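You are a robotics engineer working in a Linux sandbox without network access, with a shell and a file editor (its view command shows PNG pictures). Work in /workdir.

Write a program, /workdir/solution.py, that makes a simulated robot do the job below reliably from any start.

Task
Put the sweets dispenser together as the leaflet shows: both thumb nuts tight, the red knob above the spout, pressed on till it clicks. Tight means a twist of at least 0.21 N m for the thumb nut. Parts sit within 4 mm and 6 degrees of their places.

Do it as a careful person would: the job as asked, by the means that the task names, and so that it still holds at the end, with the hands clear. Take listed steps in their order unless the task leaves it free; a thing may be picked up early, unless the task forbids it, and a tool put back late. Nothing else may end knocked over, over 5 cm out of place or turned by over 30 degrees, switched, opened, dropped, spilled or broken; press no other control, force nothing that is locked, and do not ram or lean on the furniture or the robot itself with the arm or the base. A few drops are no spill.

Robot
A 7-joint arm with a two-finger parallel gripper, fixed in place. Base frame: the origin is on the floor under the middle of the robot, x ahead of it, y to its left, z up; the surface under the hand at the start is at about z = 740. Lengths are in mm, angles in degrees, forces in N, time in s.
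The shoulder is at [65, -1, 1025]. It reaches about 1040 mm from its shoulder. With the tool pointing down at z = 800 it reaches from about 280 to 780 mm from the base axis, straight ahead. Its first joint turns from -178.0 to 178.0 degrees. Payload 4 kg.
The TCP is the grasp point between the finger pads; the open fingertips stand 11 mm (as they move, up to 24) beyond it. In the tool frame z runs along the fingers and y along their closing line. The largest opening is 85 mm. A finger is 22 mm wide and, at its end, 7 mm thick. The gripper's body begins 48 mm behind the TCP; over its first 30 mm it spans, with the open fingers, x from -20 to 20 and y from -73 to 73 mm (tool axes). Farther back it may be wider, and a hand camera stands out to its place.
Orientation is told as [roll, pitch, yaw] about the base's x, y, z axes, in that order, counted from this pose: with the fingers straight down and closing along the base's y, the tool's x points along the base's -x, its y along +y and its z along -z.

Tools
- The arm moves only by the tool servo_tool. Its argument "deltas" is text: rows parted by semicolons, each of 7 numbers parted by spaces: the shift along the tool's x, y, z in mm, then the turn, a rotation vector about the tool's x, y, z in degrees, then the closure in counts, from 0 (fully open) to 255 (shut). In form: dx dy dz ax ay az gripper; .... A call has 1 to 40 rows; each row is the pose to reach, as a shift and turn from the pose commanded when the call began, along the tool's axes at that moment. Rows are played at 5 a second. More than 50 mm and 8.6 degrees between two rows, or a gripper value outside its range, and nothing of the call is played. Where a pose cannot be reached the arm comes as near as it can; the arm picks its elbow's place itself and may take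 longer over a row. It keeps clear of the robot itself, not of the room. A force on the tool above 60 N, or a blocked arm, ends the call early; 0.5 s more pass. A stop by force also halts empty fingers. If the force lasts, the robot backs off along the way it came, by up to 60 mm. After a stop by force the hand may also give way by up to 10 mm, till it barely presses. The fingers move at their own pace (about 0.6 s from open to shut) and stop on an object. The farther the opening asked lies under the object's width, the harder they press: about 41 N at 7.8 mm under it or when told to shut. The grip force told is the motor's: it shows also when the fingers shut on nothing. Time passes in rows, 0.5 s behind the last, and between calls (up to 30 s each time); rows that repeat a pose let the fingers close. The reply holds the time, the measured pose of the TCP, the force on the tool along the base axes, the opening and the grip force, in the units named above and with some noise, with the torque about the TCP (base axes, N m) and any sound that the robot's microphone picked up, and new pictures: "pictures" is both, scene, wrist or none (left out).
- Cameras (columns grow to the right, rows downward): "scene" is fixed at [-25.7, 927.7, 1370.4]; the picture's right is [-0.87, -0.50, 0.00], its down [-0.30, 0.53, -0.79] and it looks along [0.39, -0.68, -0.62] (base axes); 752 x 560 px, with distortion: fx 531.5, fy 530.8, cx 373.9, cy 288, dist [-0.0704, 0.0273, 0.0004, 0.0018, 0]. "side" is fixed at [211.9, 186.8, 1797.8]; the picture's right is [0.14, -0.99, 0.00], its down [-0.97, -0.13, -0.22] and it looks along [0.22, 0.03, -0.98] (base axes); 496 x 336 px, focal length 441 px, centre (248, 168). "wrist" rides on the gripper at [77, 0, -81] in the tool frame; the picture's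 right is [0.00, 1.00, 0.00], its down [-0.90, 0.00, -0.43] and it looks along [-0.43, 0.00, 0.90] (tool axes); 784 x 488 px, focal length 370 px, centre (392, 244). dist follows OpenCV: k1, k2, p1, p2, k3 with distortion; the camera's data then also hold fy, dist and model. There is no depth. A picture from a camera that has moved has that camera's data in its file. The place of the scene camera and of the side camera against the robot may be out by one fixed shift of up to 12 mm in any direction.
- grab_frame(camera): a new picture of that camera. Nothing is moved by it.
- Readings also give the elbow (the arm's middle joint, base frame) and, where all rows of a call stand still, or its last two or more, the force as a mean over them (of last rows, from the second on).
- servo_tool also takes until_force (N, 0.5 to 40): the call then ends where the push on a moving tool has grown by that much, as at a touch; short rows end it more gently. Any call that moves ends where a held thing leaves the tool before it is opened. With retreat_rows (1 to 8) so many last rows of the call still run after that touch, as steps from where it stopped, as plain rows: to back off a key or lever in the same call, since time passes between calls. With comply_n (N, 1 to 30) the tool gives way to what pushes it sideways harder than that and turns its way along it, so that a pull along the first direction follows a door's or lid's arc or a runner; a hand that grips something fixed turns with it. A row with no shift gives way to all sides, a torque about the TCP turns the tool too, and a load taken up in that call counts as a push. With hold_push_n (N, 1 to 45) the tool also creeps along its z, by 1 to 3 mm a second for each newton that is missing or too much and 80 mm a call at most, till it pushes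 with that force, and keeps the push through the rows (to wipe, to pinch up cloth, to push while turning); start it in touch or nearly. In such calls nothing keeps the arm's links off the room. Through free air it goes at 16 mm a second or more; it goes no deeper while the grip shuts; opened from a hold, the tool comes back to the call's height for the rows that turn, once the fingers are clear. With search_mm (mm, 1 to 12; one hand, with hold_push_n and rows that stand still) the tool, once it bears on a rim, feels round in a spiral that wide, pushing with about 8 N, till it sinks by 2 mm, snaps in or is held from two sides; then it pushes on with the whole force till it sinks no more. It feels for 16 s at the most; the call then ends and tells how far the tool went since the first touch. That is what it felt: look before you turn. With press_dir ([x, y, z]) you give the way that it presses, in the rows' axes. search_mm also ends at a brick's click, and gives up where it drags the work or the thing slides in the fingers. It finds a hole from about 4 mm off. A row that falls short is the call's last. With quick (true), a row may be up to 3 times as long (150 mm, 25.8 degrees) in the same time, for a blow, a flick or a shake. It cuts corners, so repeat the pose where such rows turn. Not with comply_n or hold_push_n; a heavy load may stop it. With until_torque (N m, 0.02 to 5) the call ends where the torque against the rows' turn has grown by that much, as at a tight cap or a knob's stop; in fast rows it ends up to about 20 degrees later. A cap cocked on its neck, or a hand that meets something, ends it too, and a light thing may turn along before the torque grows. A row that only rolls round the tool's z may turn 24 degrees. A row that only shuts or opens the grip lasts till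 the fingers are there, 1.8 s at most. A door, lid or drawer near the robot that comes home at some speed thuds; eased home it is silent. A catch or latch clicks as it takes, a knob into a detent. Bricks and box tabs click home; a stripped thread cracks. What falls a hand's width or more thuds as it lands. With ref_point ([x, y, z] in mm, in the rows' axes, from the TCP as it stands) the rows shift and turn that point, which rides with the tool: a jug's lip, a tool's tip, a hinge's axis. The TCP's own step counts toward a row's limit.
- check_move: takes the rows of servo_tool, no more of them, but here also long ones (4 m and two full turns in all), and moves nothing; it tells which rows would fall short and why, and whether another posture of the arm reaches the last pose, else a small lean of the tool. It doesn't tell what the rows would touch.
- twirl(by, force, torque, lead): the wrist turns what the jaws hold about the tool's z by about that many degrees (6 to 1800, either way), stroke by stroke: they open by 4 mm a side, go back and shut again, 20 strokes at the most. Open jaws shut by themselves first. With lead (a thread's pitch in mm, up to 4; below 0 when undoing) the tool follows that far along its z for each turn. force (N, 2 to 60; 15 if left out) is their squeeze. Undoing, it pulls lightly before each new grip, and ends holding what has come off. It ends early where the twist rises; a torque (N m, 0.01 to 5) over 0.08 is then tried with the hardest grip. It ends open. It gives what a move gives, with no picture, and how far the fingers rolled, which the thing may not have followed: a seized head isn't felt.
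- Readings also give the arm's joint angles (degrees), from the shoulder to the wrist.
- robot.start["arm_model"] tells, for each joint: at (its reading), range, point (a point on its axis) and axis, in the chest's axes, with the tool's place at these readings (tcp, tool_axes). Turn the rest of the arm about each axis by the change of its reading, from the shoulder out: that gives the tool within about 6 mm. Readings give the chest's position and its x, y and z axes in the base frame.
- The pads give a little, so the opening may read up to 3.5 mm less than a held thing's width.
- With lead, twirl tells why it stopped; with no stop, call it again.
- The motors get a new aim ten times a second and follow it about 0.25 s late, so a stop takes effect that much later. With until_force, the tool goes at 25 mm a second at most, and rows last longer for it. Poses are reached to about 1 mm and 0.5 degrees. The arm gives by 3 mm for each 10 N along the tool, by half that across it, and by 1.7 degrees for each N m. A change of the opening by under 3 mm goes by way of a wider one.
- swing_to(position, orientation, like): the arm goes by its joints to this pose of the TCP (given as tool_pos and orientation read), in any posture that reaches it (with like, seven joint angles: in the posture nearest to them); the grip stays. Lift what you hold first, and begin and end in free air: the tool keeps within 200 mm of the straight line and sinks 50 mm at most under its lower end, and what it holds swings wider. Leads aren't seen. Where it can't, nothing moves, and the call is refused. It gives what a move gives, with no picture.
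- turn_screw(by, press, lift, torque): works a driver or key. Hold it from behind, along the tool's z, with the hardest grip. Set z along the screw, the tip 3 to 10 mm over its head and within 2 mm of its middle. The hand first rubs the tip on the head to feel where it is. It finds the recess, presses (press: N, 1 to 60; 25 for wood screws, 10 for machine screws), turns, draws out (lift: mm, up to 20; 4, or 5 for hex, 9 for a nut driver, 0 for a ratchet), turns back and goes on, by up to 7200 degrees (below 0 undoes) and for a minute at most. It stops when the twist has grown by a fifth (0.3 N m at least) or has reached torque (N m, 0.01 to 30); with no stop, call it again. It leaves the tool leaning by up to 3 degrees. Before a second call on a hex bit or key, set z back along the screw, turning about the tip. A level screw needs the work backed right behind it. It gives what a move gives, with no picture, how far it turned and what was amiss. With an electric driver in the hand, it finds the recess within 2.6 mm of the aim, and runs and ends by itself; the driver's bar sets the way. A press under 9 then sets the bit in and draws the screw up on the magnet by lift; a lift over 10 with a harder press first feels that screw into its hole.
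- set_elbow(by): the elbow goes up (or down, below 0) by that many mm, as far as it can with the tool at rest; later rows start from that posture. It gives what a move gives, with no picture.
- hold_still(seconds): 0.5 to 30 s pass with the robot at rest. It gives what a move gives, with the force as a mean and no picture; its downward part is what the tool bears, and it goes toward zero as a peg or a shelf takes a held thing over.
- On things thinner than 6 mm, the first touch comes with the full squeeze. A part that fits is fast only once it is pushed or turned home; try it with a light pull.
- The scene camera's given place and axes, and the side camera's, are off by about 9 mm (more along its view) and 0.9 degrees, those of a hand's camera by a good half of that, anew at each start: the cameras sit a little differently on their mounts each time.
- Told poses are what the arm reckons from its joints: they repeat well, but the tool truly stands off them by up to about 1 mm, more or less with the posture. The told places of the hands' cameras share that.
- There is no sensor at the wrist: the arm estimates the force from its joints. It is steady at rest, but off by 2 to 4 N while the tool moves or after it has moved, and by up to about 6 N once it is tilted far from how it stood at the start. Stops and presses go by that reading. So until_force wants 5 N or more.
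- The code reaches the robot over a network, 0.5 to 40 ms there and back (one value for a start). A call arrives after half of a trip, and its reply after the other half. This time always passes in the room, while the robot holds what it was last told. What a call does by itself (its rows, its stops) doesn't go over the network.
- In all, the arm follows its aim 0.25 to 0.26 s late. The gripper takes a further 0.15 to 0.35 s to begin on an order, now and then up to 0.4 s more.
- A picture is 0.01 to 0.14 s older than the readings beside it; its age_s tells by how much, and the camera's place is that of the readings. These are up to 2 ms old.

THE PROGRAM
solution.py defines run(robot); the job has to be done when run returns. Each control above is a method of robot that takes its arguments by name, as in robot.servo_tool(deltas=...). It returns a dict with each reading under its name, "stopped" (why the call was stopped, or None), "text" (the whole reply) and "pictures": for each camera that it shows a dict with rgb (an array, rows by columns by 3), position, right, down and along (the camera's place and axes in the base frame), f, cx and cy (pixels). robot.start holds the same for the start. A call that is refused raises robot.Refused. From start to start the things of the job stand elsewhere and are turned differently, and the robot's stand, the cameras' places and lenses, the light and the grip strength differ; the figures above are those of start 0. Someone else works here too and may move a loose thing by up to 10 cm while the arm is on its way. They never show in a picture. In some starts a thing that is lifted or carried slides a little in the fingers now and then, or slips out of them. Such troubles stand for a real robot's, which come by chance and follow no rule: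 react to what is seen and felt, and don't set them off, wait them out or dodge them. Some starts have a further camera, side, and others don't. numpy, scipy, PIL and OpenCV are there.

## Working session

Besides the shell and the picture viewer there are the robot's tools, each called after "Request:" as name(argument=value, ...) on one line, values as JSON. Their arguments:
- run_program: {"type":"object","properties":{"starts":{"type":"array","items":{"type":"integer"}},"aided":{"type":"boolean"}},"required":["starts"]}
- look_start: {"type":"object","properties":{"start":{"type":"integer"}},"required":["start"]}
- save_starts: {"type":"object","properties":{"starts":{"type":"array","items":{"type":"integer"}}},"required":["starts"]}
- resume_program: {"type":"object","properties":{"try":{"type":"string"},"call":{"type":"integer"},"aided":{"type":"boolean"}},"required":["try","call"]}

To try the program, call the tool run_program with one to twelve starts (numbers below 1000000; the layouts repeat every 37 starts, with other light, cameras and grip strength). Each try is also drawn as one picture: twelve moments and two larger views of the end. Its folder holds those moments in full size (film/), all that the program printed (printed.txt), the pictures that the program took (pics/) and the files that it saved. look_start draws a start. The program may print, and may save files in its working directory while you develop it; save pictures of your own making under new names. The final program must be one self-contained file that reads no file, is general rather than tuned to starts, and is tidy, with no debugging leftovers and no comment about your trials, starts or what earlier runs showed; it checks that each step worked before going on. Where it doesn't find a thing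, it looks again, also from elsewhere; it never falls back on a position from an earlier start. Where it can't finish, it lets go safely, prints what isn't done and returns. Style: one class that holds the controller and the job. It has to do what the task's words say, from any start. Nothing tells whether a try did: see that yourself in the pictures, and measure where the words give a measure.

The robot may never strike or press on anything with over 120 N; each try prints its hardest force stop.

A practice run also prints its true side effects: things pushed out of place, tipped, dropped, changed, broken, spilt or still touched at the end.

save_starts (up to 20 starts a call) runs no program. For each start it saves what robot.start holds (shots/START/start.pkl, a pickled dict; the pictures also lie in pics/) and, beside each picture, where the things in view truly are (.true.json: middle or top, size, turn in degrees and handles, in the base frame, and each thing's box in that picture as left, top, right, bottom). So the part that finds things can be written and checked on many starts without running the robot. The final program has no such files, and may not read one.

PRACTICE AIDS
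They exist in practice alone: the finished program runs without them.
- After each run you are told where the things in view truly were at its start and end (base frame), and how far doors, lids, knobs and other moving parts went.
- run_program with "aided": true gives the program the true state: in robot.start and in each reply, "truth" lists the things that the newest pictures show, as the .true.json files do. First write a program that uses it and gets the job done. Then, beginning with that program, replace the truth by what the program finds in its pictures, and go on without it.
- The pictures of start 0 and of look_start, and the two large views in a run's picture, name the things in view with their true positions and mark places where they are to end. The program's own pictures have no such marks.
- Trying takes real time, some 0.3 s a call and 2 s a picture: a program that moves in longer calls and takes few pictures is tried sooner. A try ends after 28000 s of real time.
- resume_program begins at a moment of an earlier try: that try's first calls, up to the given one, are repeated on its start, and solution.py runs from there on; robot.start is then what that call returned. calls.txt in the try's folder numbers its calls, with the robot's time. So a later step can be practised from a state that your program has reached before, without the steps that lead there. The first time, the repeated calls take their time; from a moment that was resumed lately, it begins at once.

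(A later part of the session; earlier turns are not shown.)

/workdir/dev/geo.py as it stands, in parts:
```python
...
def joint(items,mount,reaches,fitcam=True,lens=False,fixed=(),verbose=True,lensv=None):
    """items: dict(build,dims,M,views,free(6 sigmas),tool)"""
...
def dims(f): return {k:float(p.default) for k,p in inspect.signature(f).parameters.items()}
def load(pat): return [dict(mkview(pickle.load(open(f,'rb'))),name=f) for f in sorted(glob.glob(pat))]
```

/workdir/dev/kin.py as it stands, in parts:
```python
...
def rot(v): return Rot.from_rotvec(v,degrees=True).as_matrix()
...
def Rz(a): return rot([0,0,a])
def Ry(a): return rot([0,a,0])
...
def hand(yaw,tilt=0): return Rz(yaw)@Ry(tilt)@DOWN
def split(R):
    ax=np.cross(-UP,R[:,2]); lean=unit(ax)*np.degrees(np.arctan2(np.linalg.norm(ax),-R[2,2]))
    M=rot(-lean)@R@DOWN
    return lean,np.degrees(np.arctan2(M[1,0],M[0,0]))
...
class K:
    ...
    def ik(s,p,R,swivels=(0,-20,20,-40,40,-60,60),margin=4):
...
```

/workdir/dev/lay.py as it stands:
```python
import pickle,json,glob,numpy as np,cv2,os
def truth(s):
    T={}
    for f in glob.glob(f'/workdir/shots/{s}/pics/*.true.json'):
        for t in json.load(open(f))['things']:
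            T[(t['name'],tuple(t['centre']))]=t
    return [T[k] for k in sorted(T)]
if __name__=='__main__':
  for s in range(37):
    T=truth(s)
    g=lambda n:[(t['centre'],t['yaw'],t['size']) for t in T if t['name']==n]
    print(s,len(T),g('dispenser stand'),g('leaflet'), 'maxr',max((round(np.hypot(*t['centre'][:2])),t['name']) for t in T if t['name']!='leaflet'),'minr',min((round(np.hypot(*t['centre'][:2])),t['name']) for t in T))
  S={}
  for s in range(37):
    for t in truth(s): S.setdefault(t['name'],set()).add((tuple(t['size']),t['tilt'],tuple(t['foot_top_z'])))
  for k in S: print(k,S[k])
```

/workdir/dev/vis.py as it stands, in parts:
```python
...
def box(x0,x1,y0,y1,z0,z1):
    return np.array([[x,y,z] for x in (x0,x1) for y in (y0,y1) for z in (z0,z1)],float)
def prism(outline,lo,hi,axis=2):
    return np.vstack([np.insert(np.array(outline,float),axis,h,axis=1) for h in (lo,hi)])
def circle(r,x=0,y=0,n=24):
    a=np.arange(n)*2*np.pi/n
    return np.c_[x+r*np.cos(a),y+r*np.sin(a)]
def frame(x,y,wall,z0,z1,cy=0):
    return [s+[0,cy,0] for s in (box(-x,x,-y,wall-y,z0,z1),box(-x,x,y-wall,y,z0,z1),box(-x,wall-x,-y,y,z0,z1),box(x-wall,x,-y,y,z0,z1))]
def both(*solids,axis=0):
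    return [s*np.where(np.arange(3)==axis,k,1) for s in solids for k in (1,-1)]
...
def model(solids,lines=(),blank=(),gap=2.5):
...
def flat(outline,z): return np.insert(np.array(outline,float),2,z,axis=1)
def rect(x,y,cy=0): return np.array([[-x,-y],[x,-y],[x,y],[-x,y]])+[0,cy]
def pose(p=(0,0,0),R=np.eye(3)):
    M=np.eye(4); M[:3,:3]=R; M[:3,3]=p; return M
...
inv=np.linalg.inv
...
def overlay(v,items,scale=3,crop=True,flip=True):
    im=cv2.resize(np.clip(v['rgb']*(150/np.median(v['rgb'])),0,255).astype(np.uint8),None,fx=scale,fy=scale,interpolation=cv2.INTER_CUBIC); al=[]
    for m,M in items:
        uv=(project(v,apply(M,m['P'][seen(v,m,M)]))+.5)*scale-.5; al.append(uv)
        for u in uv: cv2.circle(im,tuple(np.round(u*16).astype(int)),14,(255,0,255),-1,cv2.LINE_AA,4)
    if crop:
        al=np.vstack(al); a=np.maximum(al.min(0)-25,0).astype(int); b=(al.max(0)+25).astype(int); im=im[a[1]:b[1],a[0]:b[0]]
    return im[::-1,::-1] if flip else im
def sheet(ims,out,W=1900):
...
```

View /workdir/dev/m.png

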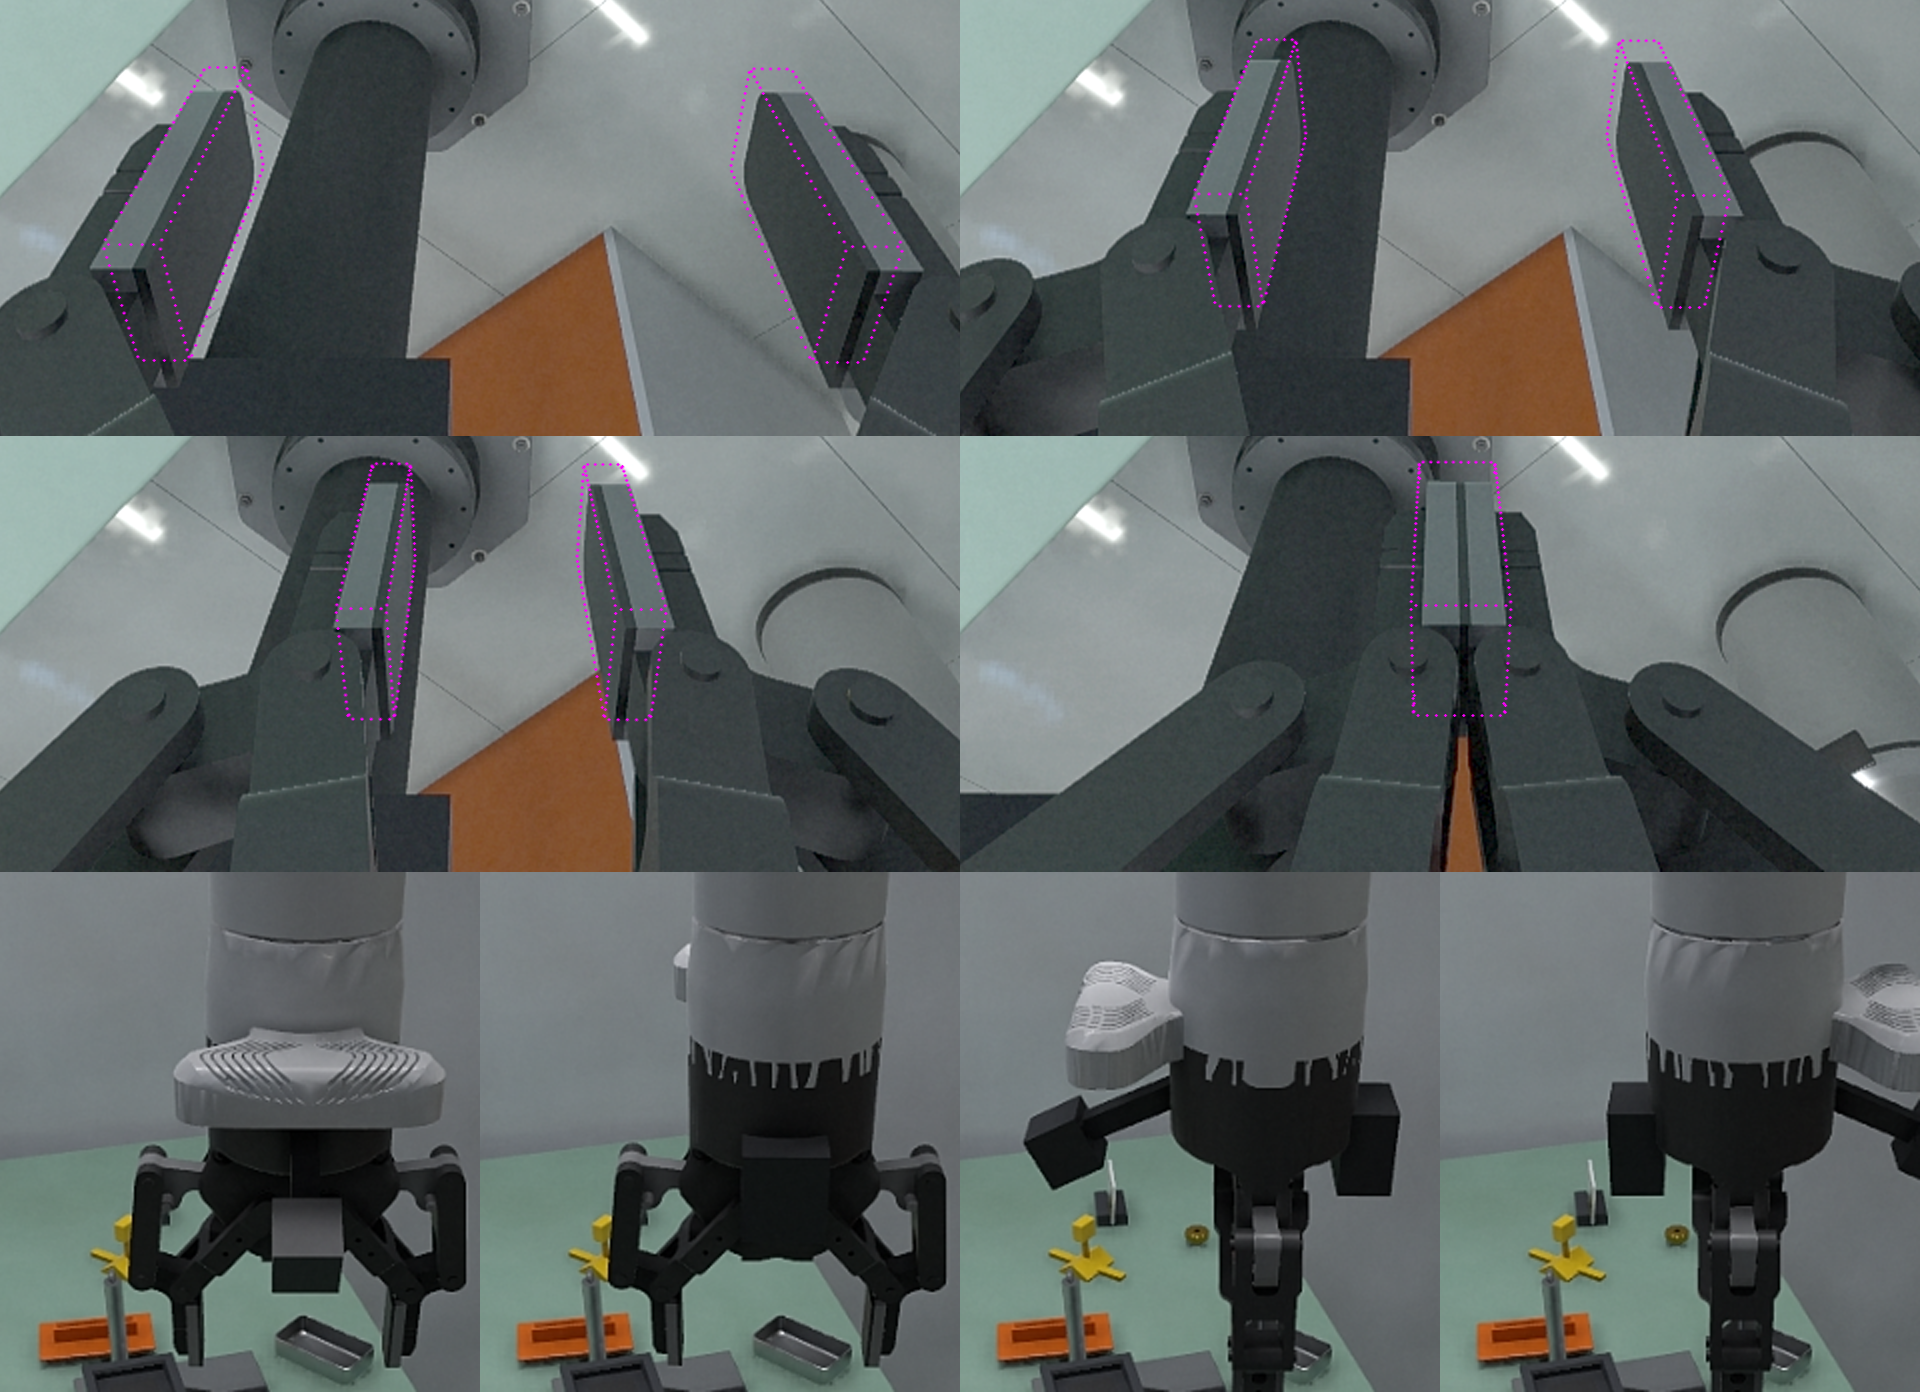

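```bash
cd /workdir/dev && export OMP_NUM_THREADS=1 && sed -i 's/^FING=.*/FING=bodies(both(np.vstack([box(-13,13,40,53,5,14),box(-15,15,40,78,-50,-20)]),box(-22,22,0,78,-90,-35),axis=1))\nfrom vis import seen as _seen/' geo.py && cat >> geo.py <<'E'
def pads(w=42.6,t=6.5,x0=-11,x1=11,tip=6,ln=37.5,y=0):
    return model([s+[0,y,0] for s in both(box(x0,x1,w,w+t,tip-ln,tip),axis=1)],gap=1.5)
SD=dict(px=115,y0=-132.6,y1=44.4,pz=10,b=40.6,bz=79.6,pk=31.9,pkz=69.4,fx=50.5,fy=30.5,fc=-99.4,fw=3,fz=14,sx=98.5,pr=8,pt=125,sr=3,st=136,bl=40,dk=20)
E
cat > g3.py <<'E'
from geo import *
for run,c,yaw,m0 in (('008_start17',[476,-80,740],-90,pose([-5.6,1.3,-3.3],rot([.15,.06,.03]))),('009_start0',[393,351,740],-45,np.load('mount9.npy'))):
  for lens in (False,True):
    vs=load(f'/workdir/runs/{run}/stand*.pkl')
    it=dict(build=stand,dims=dict(SD),M=pose(np.array(c)+Rz(yaw)@[0,44,0],Rz(yaw)),views=vs,free=[1,1,1,0,0,1])
    mount=joint([it],m0,[6,5,4,4,3,3,2,2,2],fixed=('px','pz','fz','fw','fx','fy'),lens=lens)
    f=dict(build=pads,dims=dims(pads),M=np.eye(4),views=vs,free=[1,1,1,0,0,0],tool=True)
    joint([f],mount,[10,8,6,4,3,3,2,2],fitcam=False,fixed=('y','x0','tip'),lensv=np.r_[vs[0]['f'][0]-vs[0]['f0'][0],vs[0]['c']-vs[0]['cc0']])
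E
python3 g3.py | grep -v "^mount.*xx"
```

```text
mount [-5.55  1.35 -3.5 ] [0.13 0.05 0.  ] lens [-0. -0.  0.]
stand [520.5 -81.1 739. ] [  0.  -0. -90.] {'px': 115.0, 'y0': -132.7, 'y1': 44.3, 'pz': 10.0, 'b': 40.6, 'bz': 79.7, 'pk': 31.9, 'pkz': 69.4, 'fx': 50.5, 'fy': 30.5, 'fc': -99.2, 'fw': 3.0, 'fz': 14.0, 'sx': 98.5, 'pr': 8.0, 'pt': 125.2, 'sr': 2.8, 'st': 136.3, 'bl': 39.9, 'dk': 20.2} res [0.39 0.49 0.39 0.42 0.44 0.43 0.44 0.38 0.29 0.33 0.51]
mount [-5.55  1.35 -3.5 ] [0.13 0.05 0.  ] lens [-0. -0.  0.]
pads [-9.7  0.6 13.6] [ 0. -0. -0.] {'w': 48.2, 't': 7.0, 'x0': -11.0, 'x1': 15.1, 'tip': 6.0, 'ln': 43.0, 'y': 0.0} res [1.04 1.46 0.89 0.84 0.79 1.19 1.46 1.07 1.44 1.   1.31]
mount [-5.69  1.61 -4.62] [-0.19 -0.02 -0.02] lens [ 0.91 -0.7   2.54]
stand [520.6 -81.1 739. ] [  0.  -0. -90.] {'px': 115.0, 'y0': -132.7, 'y1': 44.3, 'pz': 10.0, 'b': 40.6, 'bz': 79.7, 'pk': 32.0, 'pkz': 69.4, 'fx': 50.5, 'fy': 30.5, 'fc': -99.3, 'fw': 3.0, 'fz': 14.0, 'sx': 98.6, 'pr': 8.0, 'pt': 125.4, 'sr': 2.8, 'st': 136.5, 'bl': 40.0, 'dk': 20.3} res [0.44 0.45 0.34 0.39 0.44 0.42 0.44 0.39 0.29 0.32 0.48]
mount [-5.69  1.61 -4.62] [-0.19 -0.02 -0.02] lens [ 0.93 -0.72  2.56]
pads [-10.3   0.7  13.6] [ 0. -0. -0.] {'w': 48.8, 't': 7.0, 'x0': -11.0, 'x1': 15.2, 'tip': 6.0, 'ln': 43.1, 'y': 0.0} res [1.11 1.25 1.01 0.75 0.74 0.83 1.64 1.36 1.44 1.04 1.4 ]
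mount [ -2.92  -2.81 -13.93] [-0.7   0.03 -0.11] lens [-0.  0.  0.]
stand [422.7 381.2 739.2] [  0.    0.  -45.1] {'px': 115.0, 'y0': -132.6, 'y1': 43.7, 'pz': 10.0, 'b': 40.6, 'bz': 79.7, 'pk': 32.0, 'pkz': 71.0, 'fx': 50.5, 'fy': 30.5, 'fc': -99.3, 'fw': 3.0, 'fz': 14.0, 'sx': 98.6, 'pr': 8.1, 'pt': 125.3, 'sr': 2.9, 'st': 136.2, 'bl': 40.0, 'dk': 20.2} res [0.29 0.23 0.3  0.34 0.42 0.27]
mount [ -2.92  -2.81 -13.93] [-0.7   0.03 -0.11] lens [-0.  0.  0.]
pads [-4.6  0.1  7.8] [-0. -0.  0.] {'w': 46.2, 't': 6.9, 'x0': -11.0, 'x1': 12.7, 'tip': 6.0, 'ln': 40.3, 'y': 0.0} res [0.27 0.63 0.45 1.41 1.47 0.89]
mount [ -2.89  -2.8  -13.54] [-0.88  0.14 -0.09] lens [-0.85  0.79  1.16]
stand [422.7 381.2 739.3] [ -0.    0.  -45.1] {'px': 115.0, 'y0': -132.7, 'y1': 43.7, 'pz': 10.0, 'b': 40.6, 'bz': 79.7, 'pk': 32.1, 'pkz': 70.9, 'fx': 50.5, 'fy': 30.5, 'fc': -99.4, 'fw': 3.0, 'fz': 14.0, 'sx': 98.6, 'pr': 8.0, 'pt': 125.3, 'sr': 2.9, 'st': 136.1, 'bl': 40.1, 'dk': 20.2} res [0.28 0.25 0.31 0.34 0.4  0.31]
mount [ -2.89  -2.8  -13.54] [-0.88  0.14 -0.09] lens [-0.92  0.72  1.11]
pads [-4.5  0.1  7.6] [-0. -0.  0.] {'w': 46.2, 't': 6.9, 'x0': -11.0, 'x1': 12.6, 'tip': 6.0, 'ln': 40.2, 'y': 0.0} res [0.32 0.49 0.42 1.02 1.47 0.8 ]
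```

```bash
cd /workdir/dev && export OMP_NUM_THREADS=1 && cat > g4.py <<'E'
from geo import *
ims=[]
for run,m0 in (('008_start17',pose([-5.55,1.35,-3.5],rot([.13,.05,.0]))),('009_start0',pose([-2.92,-2.81,-13.9],rot([-.7,.03,-.11])))):
    vs=load(f'/workdir/runs/{run}/stand*.pkl')
    print(np.round(inv(vs[0]['tool'])@vs[0]['told'],3))
    for tip in (11,6,2):
        f=dict(build=pads,dims=dict(dims(pads),tip=tip),M=np.eye(4),views=vs,free=[1,1,1,0,0,0],tool=True)
        joint([f],m0,[10,8,6,4,3,3,2,2],fitcam=False,fixed=('y','x0','x1','tip','w','ln'))
    v=vs[2]; v['rgb']=(255*(v['rgb']/255)**.6)
    ims.append(overlay(v,[(f['m'],v['tool']@f['M'])],3,True,False))
sheet(ims,'m.png',1920)
E
python3 g4.py | grep -v "^mount"
```

```text
[[-1.0000e-03 -9.0300e-01 -4.3000e-01  7.6580e+01]
 [ 1.0000e+00 -1.0000e-03 -1.0000e-03 -2.1700e-01]
 [ 0.0000e+00 -4.3000e-01  9.0300e-01 -8.1122e+01]
 [ 0.0000e+00  0.0000e+00  0.0000e+00  1.0000e+00]]
pads [ 2.2  0.1 -3.8] [ 0.  0. -0.] {'w': 42.6, 't': 6.3, 'x0': -11.0, 'x1': 11.0, 'tip': 11.0, 'ln': 37.5, 'y': 0.0} res [1.09 0.78 0.99 0.69 0.98 0.89 1.89 1.13 1.47 1.64 1.71]
pads [2.3 0.1 1.2] [ 0. -0. -0.] {'w': 42.6, 't': 6.4, 'x0': -11.0, 'x1': 11.0, 'tip': 6.0, 'ln': 37.5, 'y': 0.0} res [1.12 1.03 1.01 0.48 0.81 1.15 2.11 1.04 1.71 1.58 1.56]
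pads [2.2 0.1 3.6] [-0.  0.  0.] {'w': 42.6, 't': 6.1, 'x0': -11.0, 'x1': 11.0, 'tip': 2.0, 'ln': 37.5, 'y': 0.0} res [1.31 0.49 0.69 0.78 1.36 0.93 1.65 1.17 1.29 1.8  1.96]
[[-0.0000e+00 -9.0300e-01 -4.2900e-01  7.6751e+01]
 [ 1.0000e+00 -0.0000e+00  1.0000e-03 -6.2800e-01]
 [-1.0000e-03 -4.2900e-01  9.0300e-01 -8.1053e+01]
 [ 0.0000e+00  0.0000e+00  0.0000e+00  1.0000e+00]]
pads [ 3.2 -0.2 -5.3] [-0.  0.  0.] {'w': 42.6, 't': 6.3, 'x0': -11.0, 'x1': 11.0, 'tip': 11.0, 'ln': 37.5, 'y': 0.0} res [0.3  0.95 0.47 1.1  1.31 1.07]
pads [ 3.2 -0.2 -0.3] [-0. -0.  0.] {'w': 42.6, 't': 6.3, 'x0': -11.0, 'x1': 11.0, 'tip': 6.0, 'ln': 37.5, 'y': 0.0} res [0.31 0.67 0.49 1.18 1.3  0.97]
pads [ 3.2 -0.2  2.3] [ 0. -0. -0.] {'w': 42.6, 't': 6.4, 'x0': -11.0, 'x1': 11.0, 'tip': 2.0, 'ln': 37.5, 'y': 0.0} res [0.24 0.63 0.49 1.38 1.23 0.78]
```

View /workdir/dev/m.png

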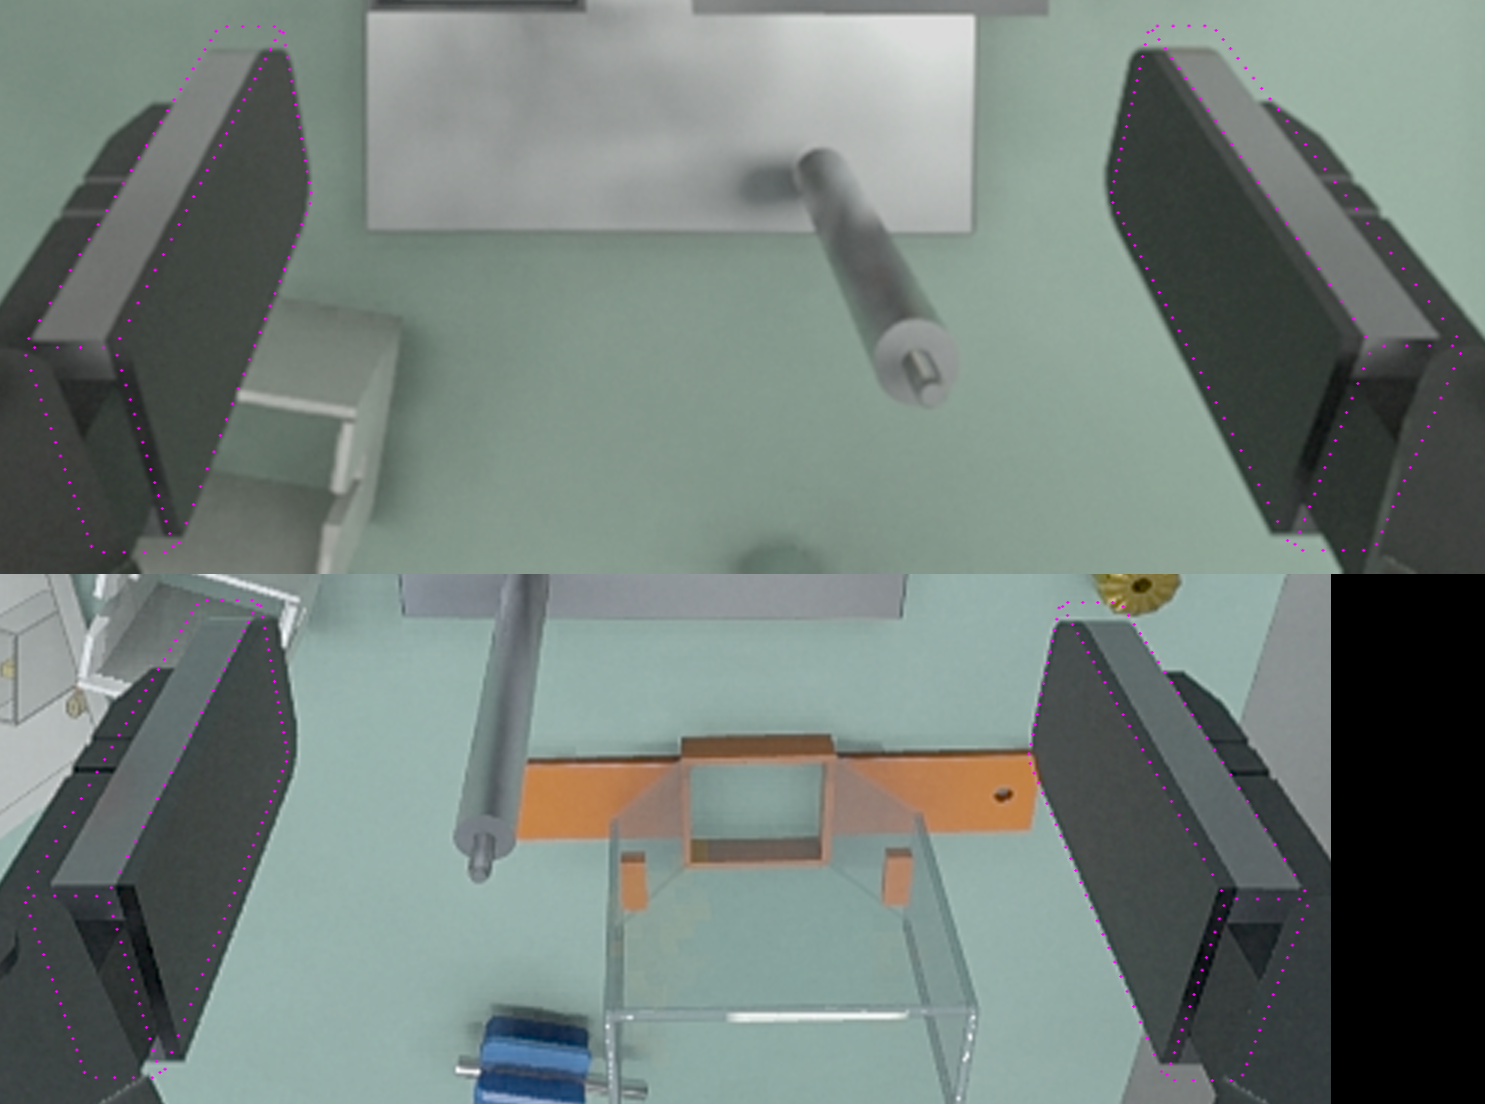

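```bash
cd /workdir/dev && export OMP_NUM_THREADS=1 && cat >> geo.py <<'E'
def rounded(x,y,r):
    a=np.arange(7)*np.pi/12; q=np.c_[x-r+r*np.cos(a),y-r+r*np.sin(a)]
    return np.vstack([q,q[::-1]*[-1,1],-q,q[::-1]*[1,-1]])
def dish(x=45,y=25.5,r=10,h=22,z0=1.5,w=2):
    return model([prism(rounded(x,y,r),z0,h)],lines=[flat(rounded(x-w,y-w,r-w),h)])
def housing(a=29,i=25,h=53,s=4.7,sz=28,c=4.5,cz=6,f=2,fz=6):
    side=prism([[i,0],[a,0],[a,h],[i+f,h],[i,h-fz]],-a,a,1)
    front=prism([[s,0],[i,0],[i,h],[s+c,h],[s,h-cz]],i,a,1)
    return model(both(side,*both(front,axis=1))+both(box(-s-1,s+1,i,a,0,sz),axis=1))
def wheel(r=21,t=1.5,l=22.5,c=3,sr=4,a=-54,b=31):
    blade=prism([[-r,c-l],[c-r,-l],[r-c,-l],[r,c-l],[r,l-c],[r-c,l],[c-r,l],[-r,l-c]],-t,t)
    return model([blade@Ry(k) for k in (0,60,120)]+[np.vstack([prism(circle(sr),a+2,b,1),prism(circle(sr-1.5),a,a+2,1)])])
def hopper(c=26,cw=3,ch=12,wx=110,wy=20,w0=6,w1=10,hx=98.5,hr=4,tx=55,ty=29,tz=115,tw=3,l0=41,l1=51,ly=12,lz0=42,lz1=46):
    return model(frame(c,c,cw,0,ch)+both(box(c,wx,-wy,wy,w0,w1),box(l0,l1,-ly,ly,lz0,lz1)),lines=[flat(circle(hr,k*hx,n=16),w1) for k in (1,-1)]+[flat(rect(tx,ty),tz),flat(rect(tx-tw,ty-tw),tz)])
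def baffle(x=20,y=24.5,e=2,p=14,ax=50.5,ay=5,a0=4,a1=8,sr=3.5,hx=6,hy=12,h0=38,h1=60):
    return model([prism([[-x,0],[x,0],[x,e],[0,p],[-x,e]],-y,y,1),box(-ax,ax,-ay,ay,a0,a1),prism(circle(sr),5,h0+1),box(-hx,hx,-hy,hy,h0,h1)])
def lid(x=57,y=31,z0=10,z1=13,rx=40,ry=6.5,w=3.5,h=28):
    return model([box(-x,x,-y,y,z0,z1)]+frame(rx,ry,w,z1,h))
def nut(r=13.7,z0=5,z1=13.5,rt=12,h=15,hr=3,br=10):
    return model([prism(circle(r),z0,z1),prism(circle(br),0,z0)],lines=[flat(circle(hr,n=12),h)])
def knob(r=16.7,z0=0.5,h=23.5): return model([prism(circle(r),z0,h)])
def ticket(x=35,t=1.5,h=50): return model([box(-x,x,-t,t,0,h)])
def rest(x=30,y=18,h=16,s=2.5): return model(both(box(-x,x,s,y,0,h),axis=1))
E
cat > g5.py <<'E'
from geo import *
run='/workdir/runs/008_start17/'
T=pickle.load(open(run+'truth.pkl','rb'))
mount=pose([-5.55,1.35,-3.5],rot([.13,.05,.0]))
ims=[]
names=sys.argv[1:]
for k,t in enumerate([t for t in T if t['name'] not in('ticket rest','leaflet')],1):
    n=t['name'].split()[-1]
    vs=load(run+f'{n}{k}_*.pkl')
    if n not in names or not vs: continue
    f=globals()[n]; M=pose([*t['centre'][:2],740],Rz(t['yaw'])); free=[1,1,0,0,0,n not in('nut','knob')]
    if n=='wheel': M=M@pose([0,11.5,19]); free=[1,1,1,0,0,1]
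    if n=='ticket': M=M@pose([0,2,5],rot([5,0,0])); free=[1,1,0,1,1,1]
    it=dict(build=f,dims=dims(f),M=M,views=vs,free=free)
    joint([it],mount,[8,6,5,4,3,3,3,3,2,2,2],fitcam=False)
    print('   truth',t['centre'],t['yaw'])
    vs.sort(key=lambda v:v['cam'][2,2])
    ims+=[overlay(v,[(it['m'],it['M'])],2.4 if n!='hopper' else 1.7) for v in (vs[0],vs[len(vs)//2],vs[-1])]
sheet(ims,'m.png',1920)
E
python3 g5.py dish housing wheel hopper| grep -v "^mount"; cp m.png m1.png;python3 g5.py baffle lid nut knob ticket| grep -v "^mount"
```

```text
dish [ 522.8 -335.7  740. ] [ -0.   -0.  -46.1] {'x': 45.5, 'y': 25.7, 'r': 9.4, 'h': 21.4, 'z0': 2.8, 'w': 1.2} res [0.35 0.34 0.56 0.54 0.32 0.23]
   truth [523.0, -335.0, 751.0] -46.0
housing [ 364.5 -247.4  740. ] [-0.   0.  80.9] {'a': 29.6, 'i': 25.4, 'h': 53.7, 's': 4.6, 'sz': 25.6, 'c': 3.4, 'cz': 6.5, 'f': 2.0, 'fz': 3.2} res [0.59 0.31 0.26 0.29 0.21 0.38]
   truth [365.0, -247.0, 766.0] 81.0
wheel [453.2 174.1 758.7] [ -0.    0.  -41.4] {'r': 21.5, 't': 1.6, 'l': 23.9, 'c': 3.0, 'sr': 4.0, 'a': -53.3, 'b': 33.7} res [0.29 0.39 0.53 0.26 0.24 0.42]
   truth [447.0, 168.0, 759.0] -41.0
hopper [601.1 258.4 740. ] [ -0.   -0.  -90.6] {'c': 26.5, 'cw': 0.2, 'ch': 11.1, 'wx': 111.6, 'wy': 20.2, 'w0': 3.7, 'w1': 3.7, 'hx': 98.7, 'hr': 3.8, 'tx': 55.5, 'ty': 29.0, 'tz': 114.6, 'tw': 2.2, 'l0': 43.7, 'l1': 53.0, 'ly': 12.2, 'lz0': 39.7, 'lz1': 44.4} res [0.32 0.27 0.33 0.33 0.35 0.31]
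   truth [601.0, 259.0, 797.0] -91.0
baffle [ 470.7 -547.4  740. ] [-0. -0. -4.] {'x': 20.5, 'y': 25.2, 'e': 2.1, 'p': 15.7, 'ax': 51.6, 'ay': 5.2, 'a0': 5.4, 'a1': 5.4, 'sr': 3.9, 'hx': 6.7, 'hy': 11.9, 'h0': 38.8, 'h1': 59.6} res [0.24 0.16 0.51]
   truth [471.0, -547.0, 770.0] -4.0
lid [619.2 -62.6 740. ] [  0.   -0.  -95.3] {'x': 57.5, 'y': 31.0, 'z0': 12.0, 'z1': 12.3, 'rx': 38.2, 'ry': 7.3, 'w': 3.6, 'h': 28.4} res [0.2  0.36 0.27 0.25 0.2 ]
   truth [619.0, -61.0, 754.0] -95.0
ticket [ 534.4 -440.9  745. ] [  3.9  -3.8 -85.9] {'x': 34.9, 't': 1.7, 'h': 50.6} res [0.3  0.63 0.46 0.35 0.25 0.22 0.32]
   truth [533.0, -441.0, 770.0] -86.0
nut [674.7  76.  740. ] [ -0.   0. -35.] {'r': 13.0, 'z0': 3.2, 'z1': 15.5, 'rt': 12.0, 'h': 15.2, 'hr': 3.2, 'br': 10.0} res [0.37 0.74 0.39 0.35]
   truth [675.0, 77.0, 747.0] -35.0
knob [ 319.6 -444.7  740. ] [  -0.   -0. -117.] {'r': 16.5, 'z0': -0.2, 'h': 23.9} res [1.06 0.97 0.93 0.54 0.82]
   truth [320.0, -444.0, 752.0] -117.0
```

View /workdir/dev/m1.png

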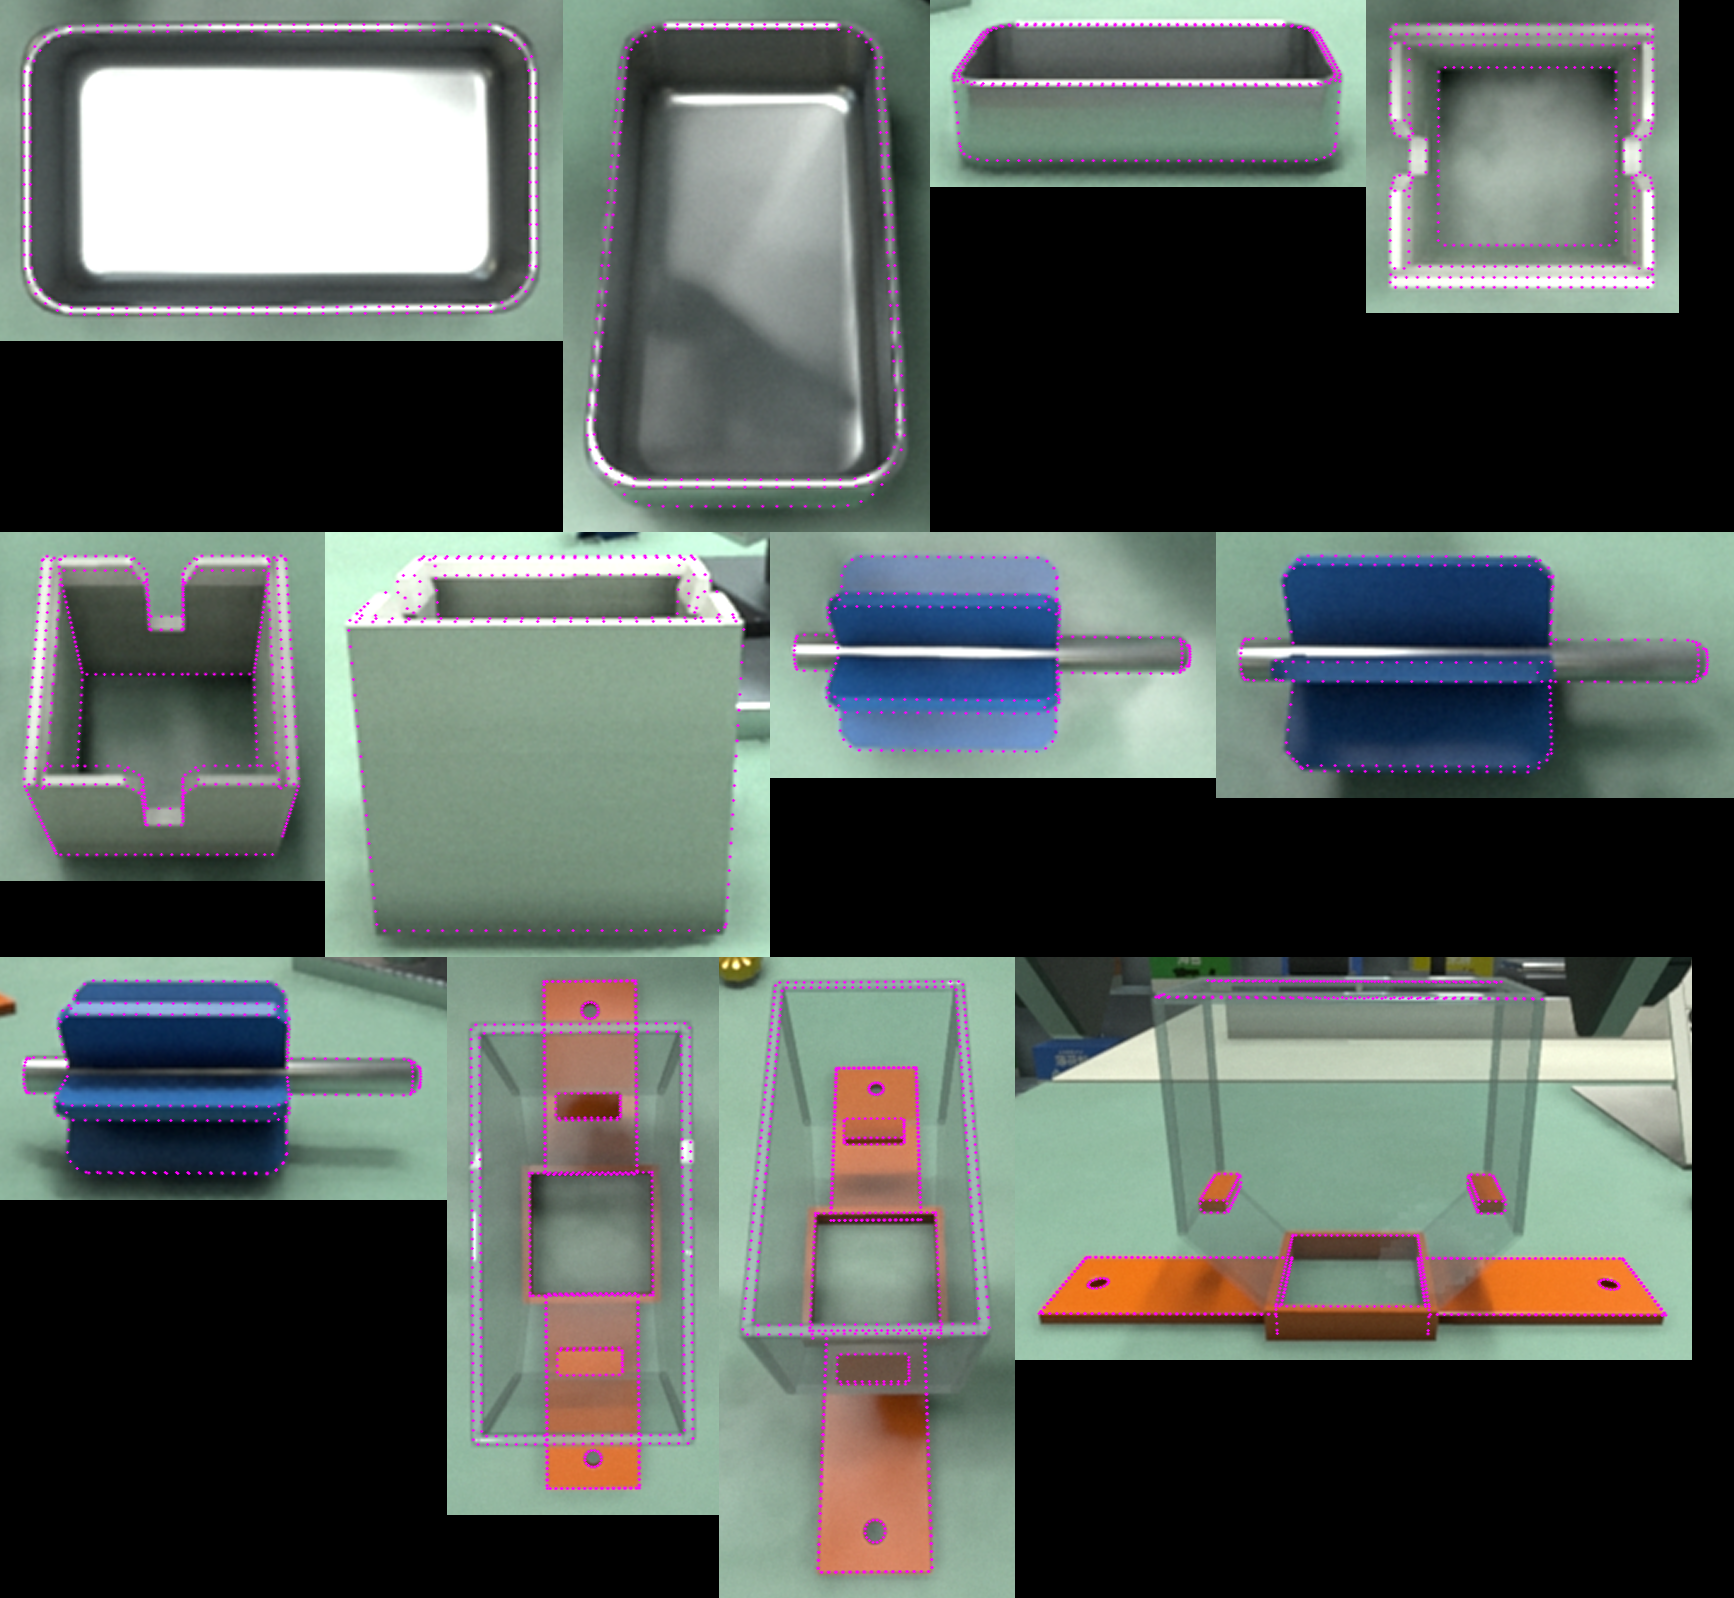

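View /workdir/dev/m.png

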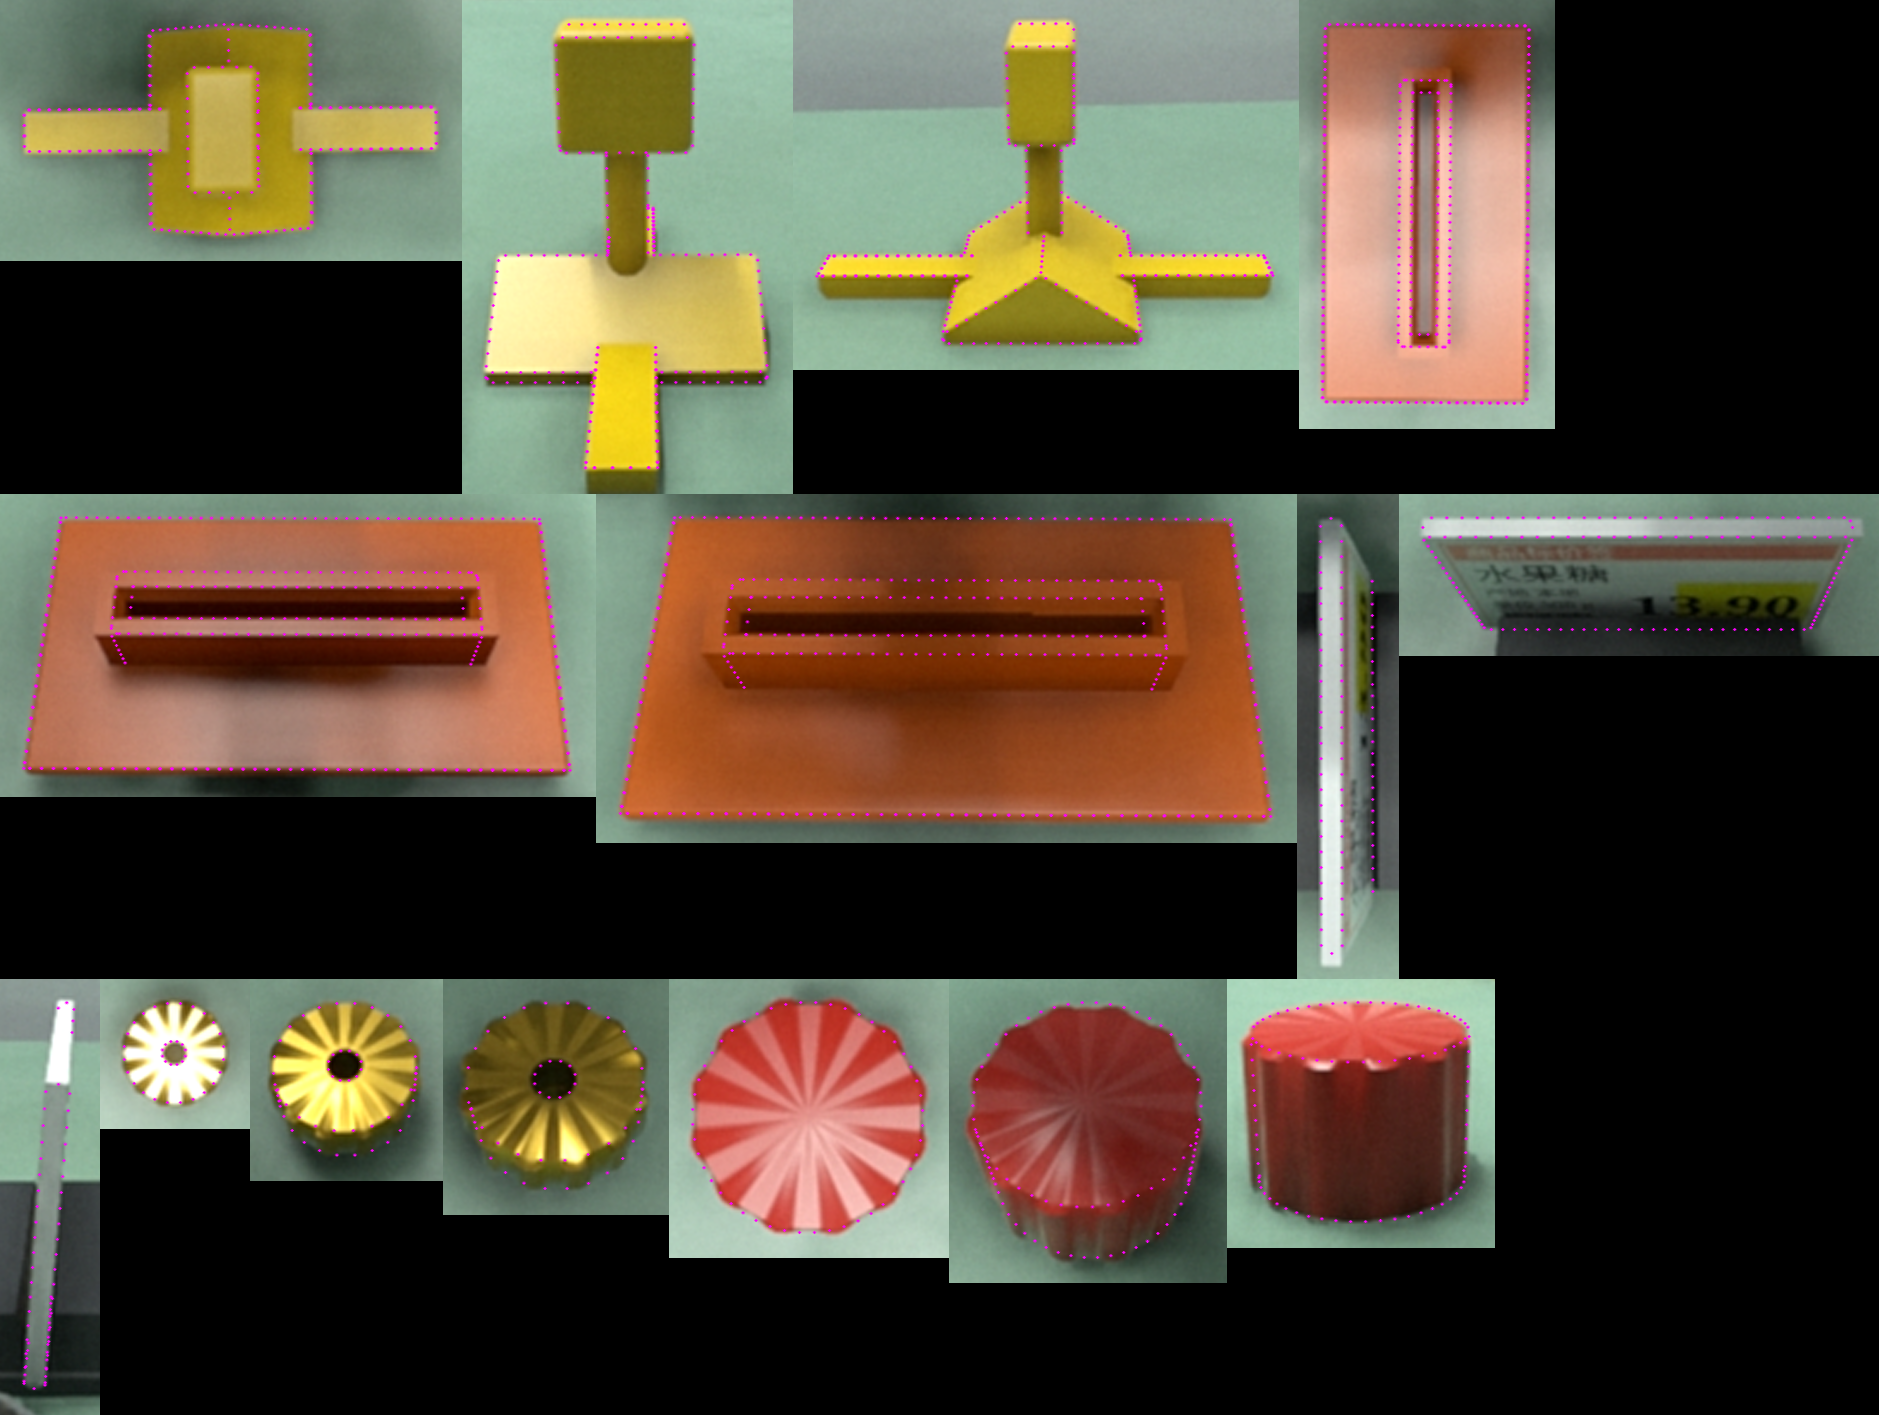

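```bash
cd /workdir
cd dev && cat > reach.py <<'E'
from kin import *
from lay import truth
class F: pass
f=F(); f.start=pickle.load(open('/workdir/shots/0/start.pkl','rb')); k=K(f)
Z=dict(dish=30,housing=55,wheel=45,hopper=110,baffle=62,lid=36,ticket=60,nut=24,knob=24)
for s in range(37):
    out=[]
    for t in truth(s):
        n=t['name'].split()[-1]
        if n not in Z: continue
        p=np.r_[t['centre'][:2],740+Z[n]]
        def need(yaws):
            for tl in range(0,60,3):
                for y in yaws:
                    for sg in (1,-1):
                        R=hand(t['yaw']+y,sg*tl)
                        if k.ik(p,R)[0] is not None and k.ik(p+[0,0,25],R)[0] is not None: return tl
            return 99
        a,b=need((0,180)),need((90,270))
        if n in('nut','knob'): a=b=need(range(0,360,30))
        if n=='baffle': a,b=b,a
        if n=='wheel': a,b=b,a
        if a and n!='knob': out.append(f'{n} {a}/{b}')
    print(s,out) if out else 0
E
python3 reach.py
```

```text
1 ['baffle 24/9', 'hopper 6/6']
2 ['hopper 99/6']
3 ['hopper 30/48']
4 ['hopper 6/18']
5 ['hopper 99/15']
6 ['baffle 15/99', 'hopper 15/27']
10 ['housing 3/18']
11 ['hopper 99/12']
12 ['baffle 3/3']
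13 ['lid 9/18', 'hopper 99/9']
14 ['hopper 24/18']
16 ['baffle 3/9', 'hopper 33/33']
18 ['housing 18/15']
20 ['dish 3/3']
21 ['dish 18/12', 'hopper 15/18']
22 ['nut 3/3', 'nut 3/3']
23 ['hopper 9/12']
24 ['hopper 6/9']
25 ['hopper 15/9']
26 ['hopper 9/6']
27 ['lid 12/6']
28 ['lid 12/15', 'hopper 9/6']
32 ['hopper 3/3']
33 ['hopper 3/3', 'housing 9/99']
34 ['hopper 99/12']
35 ['baffle 99/27', 'hopper 99/30']
36 ['baffle 99/36', 'hopper 21/12']
```

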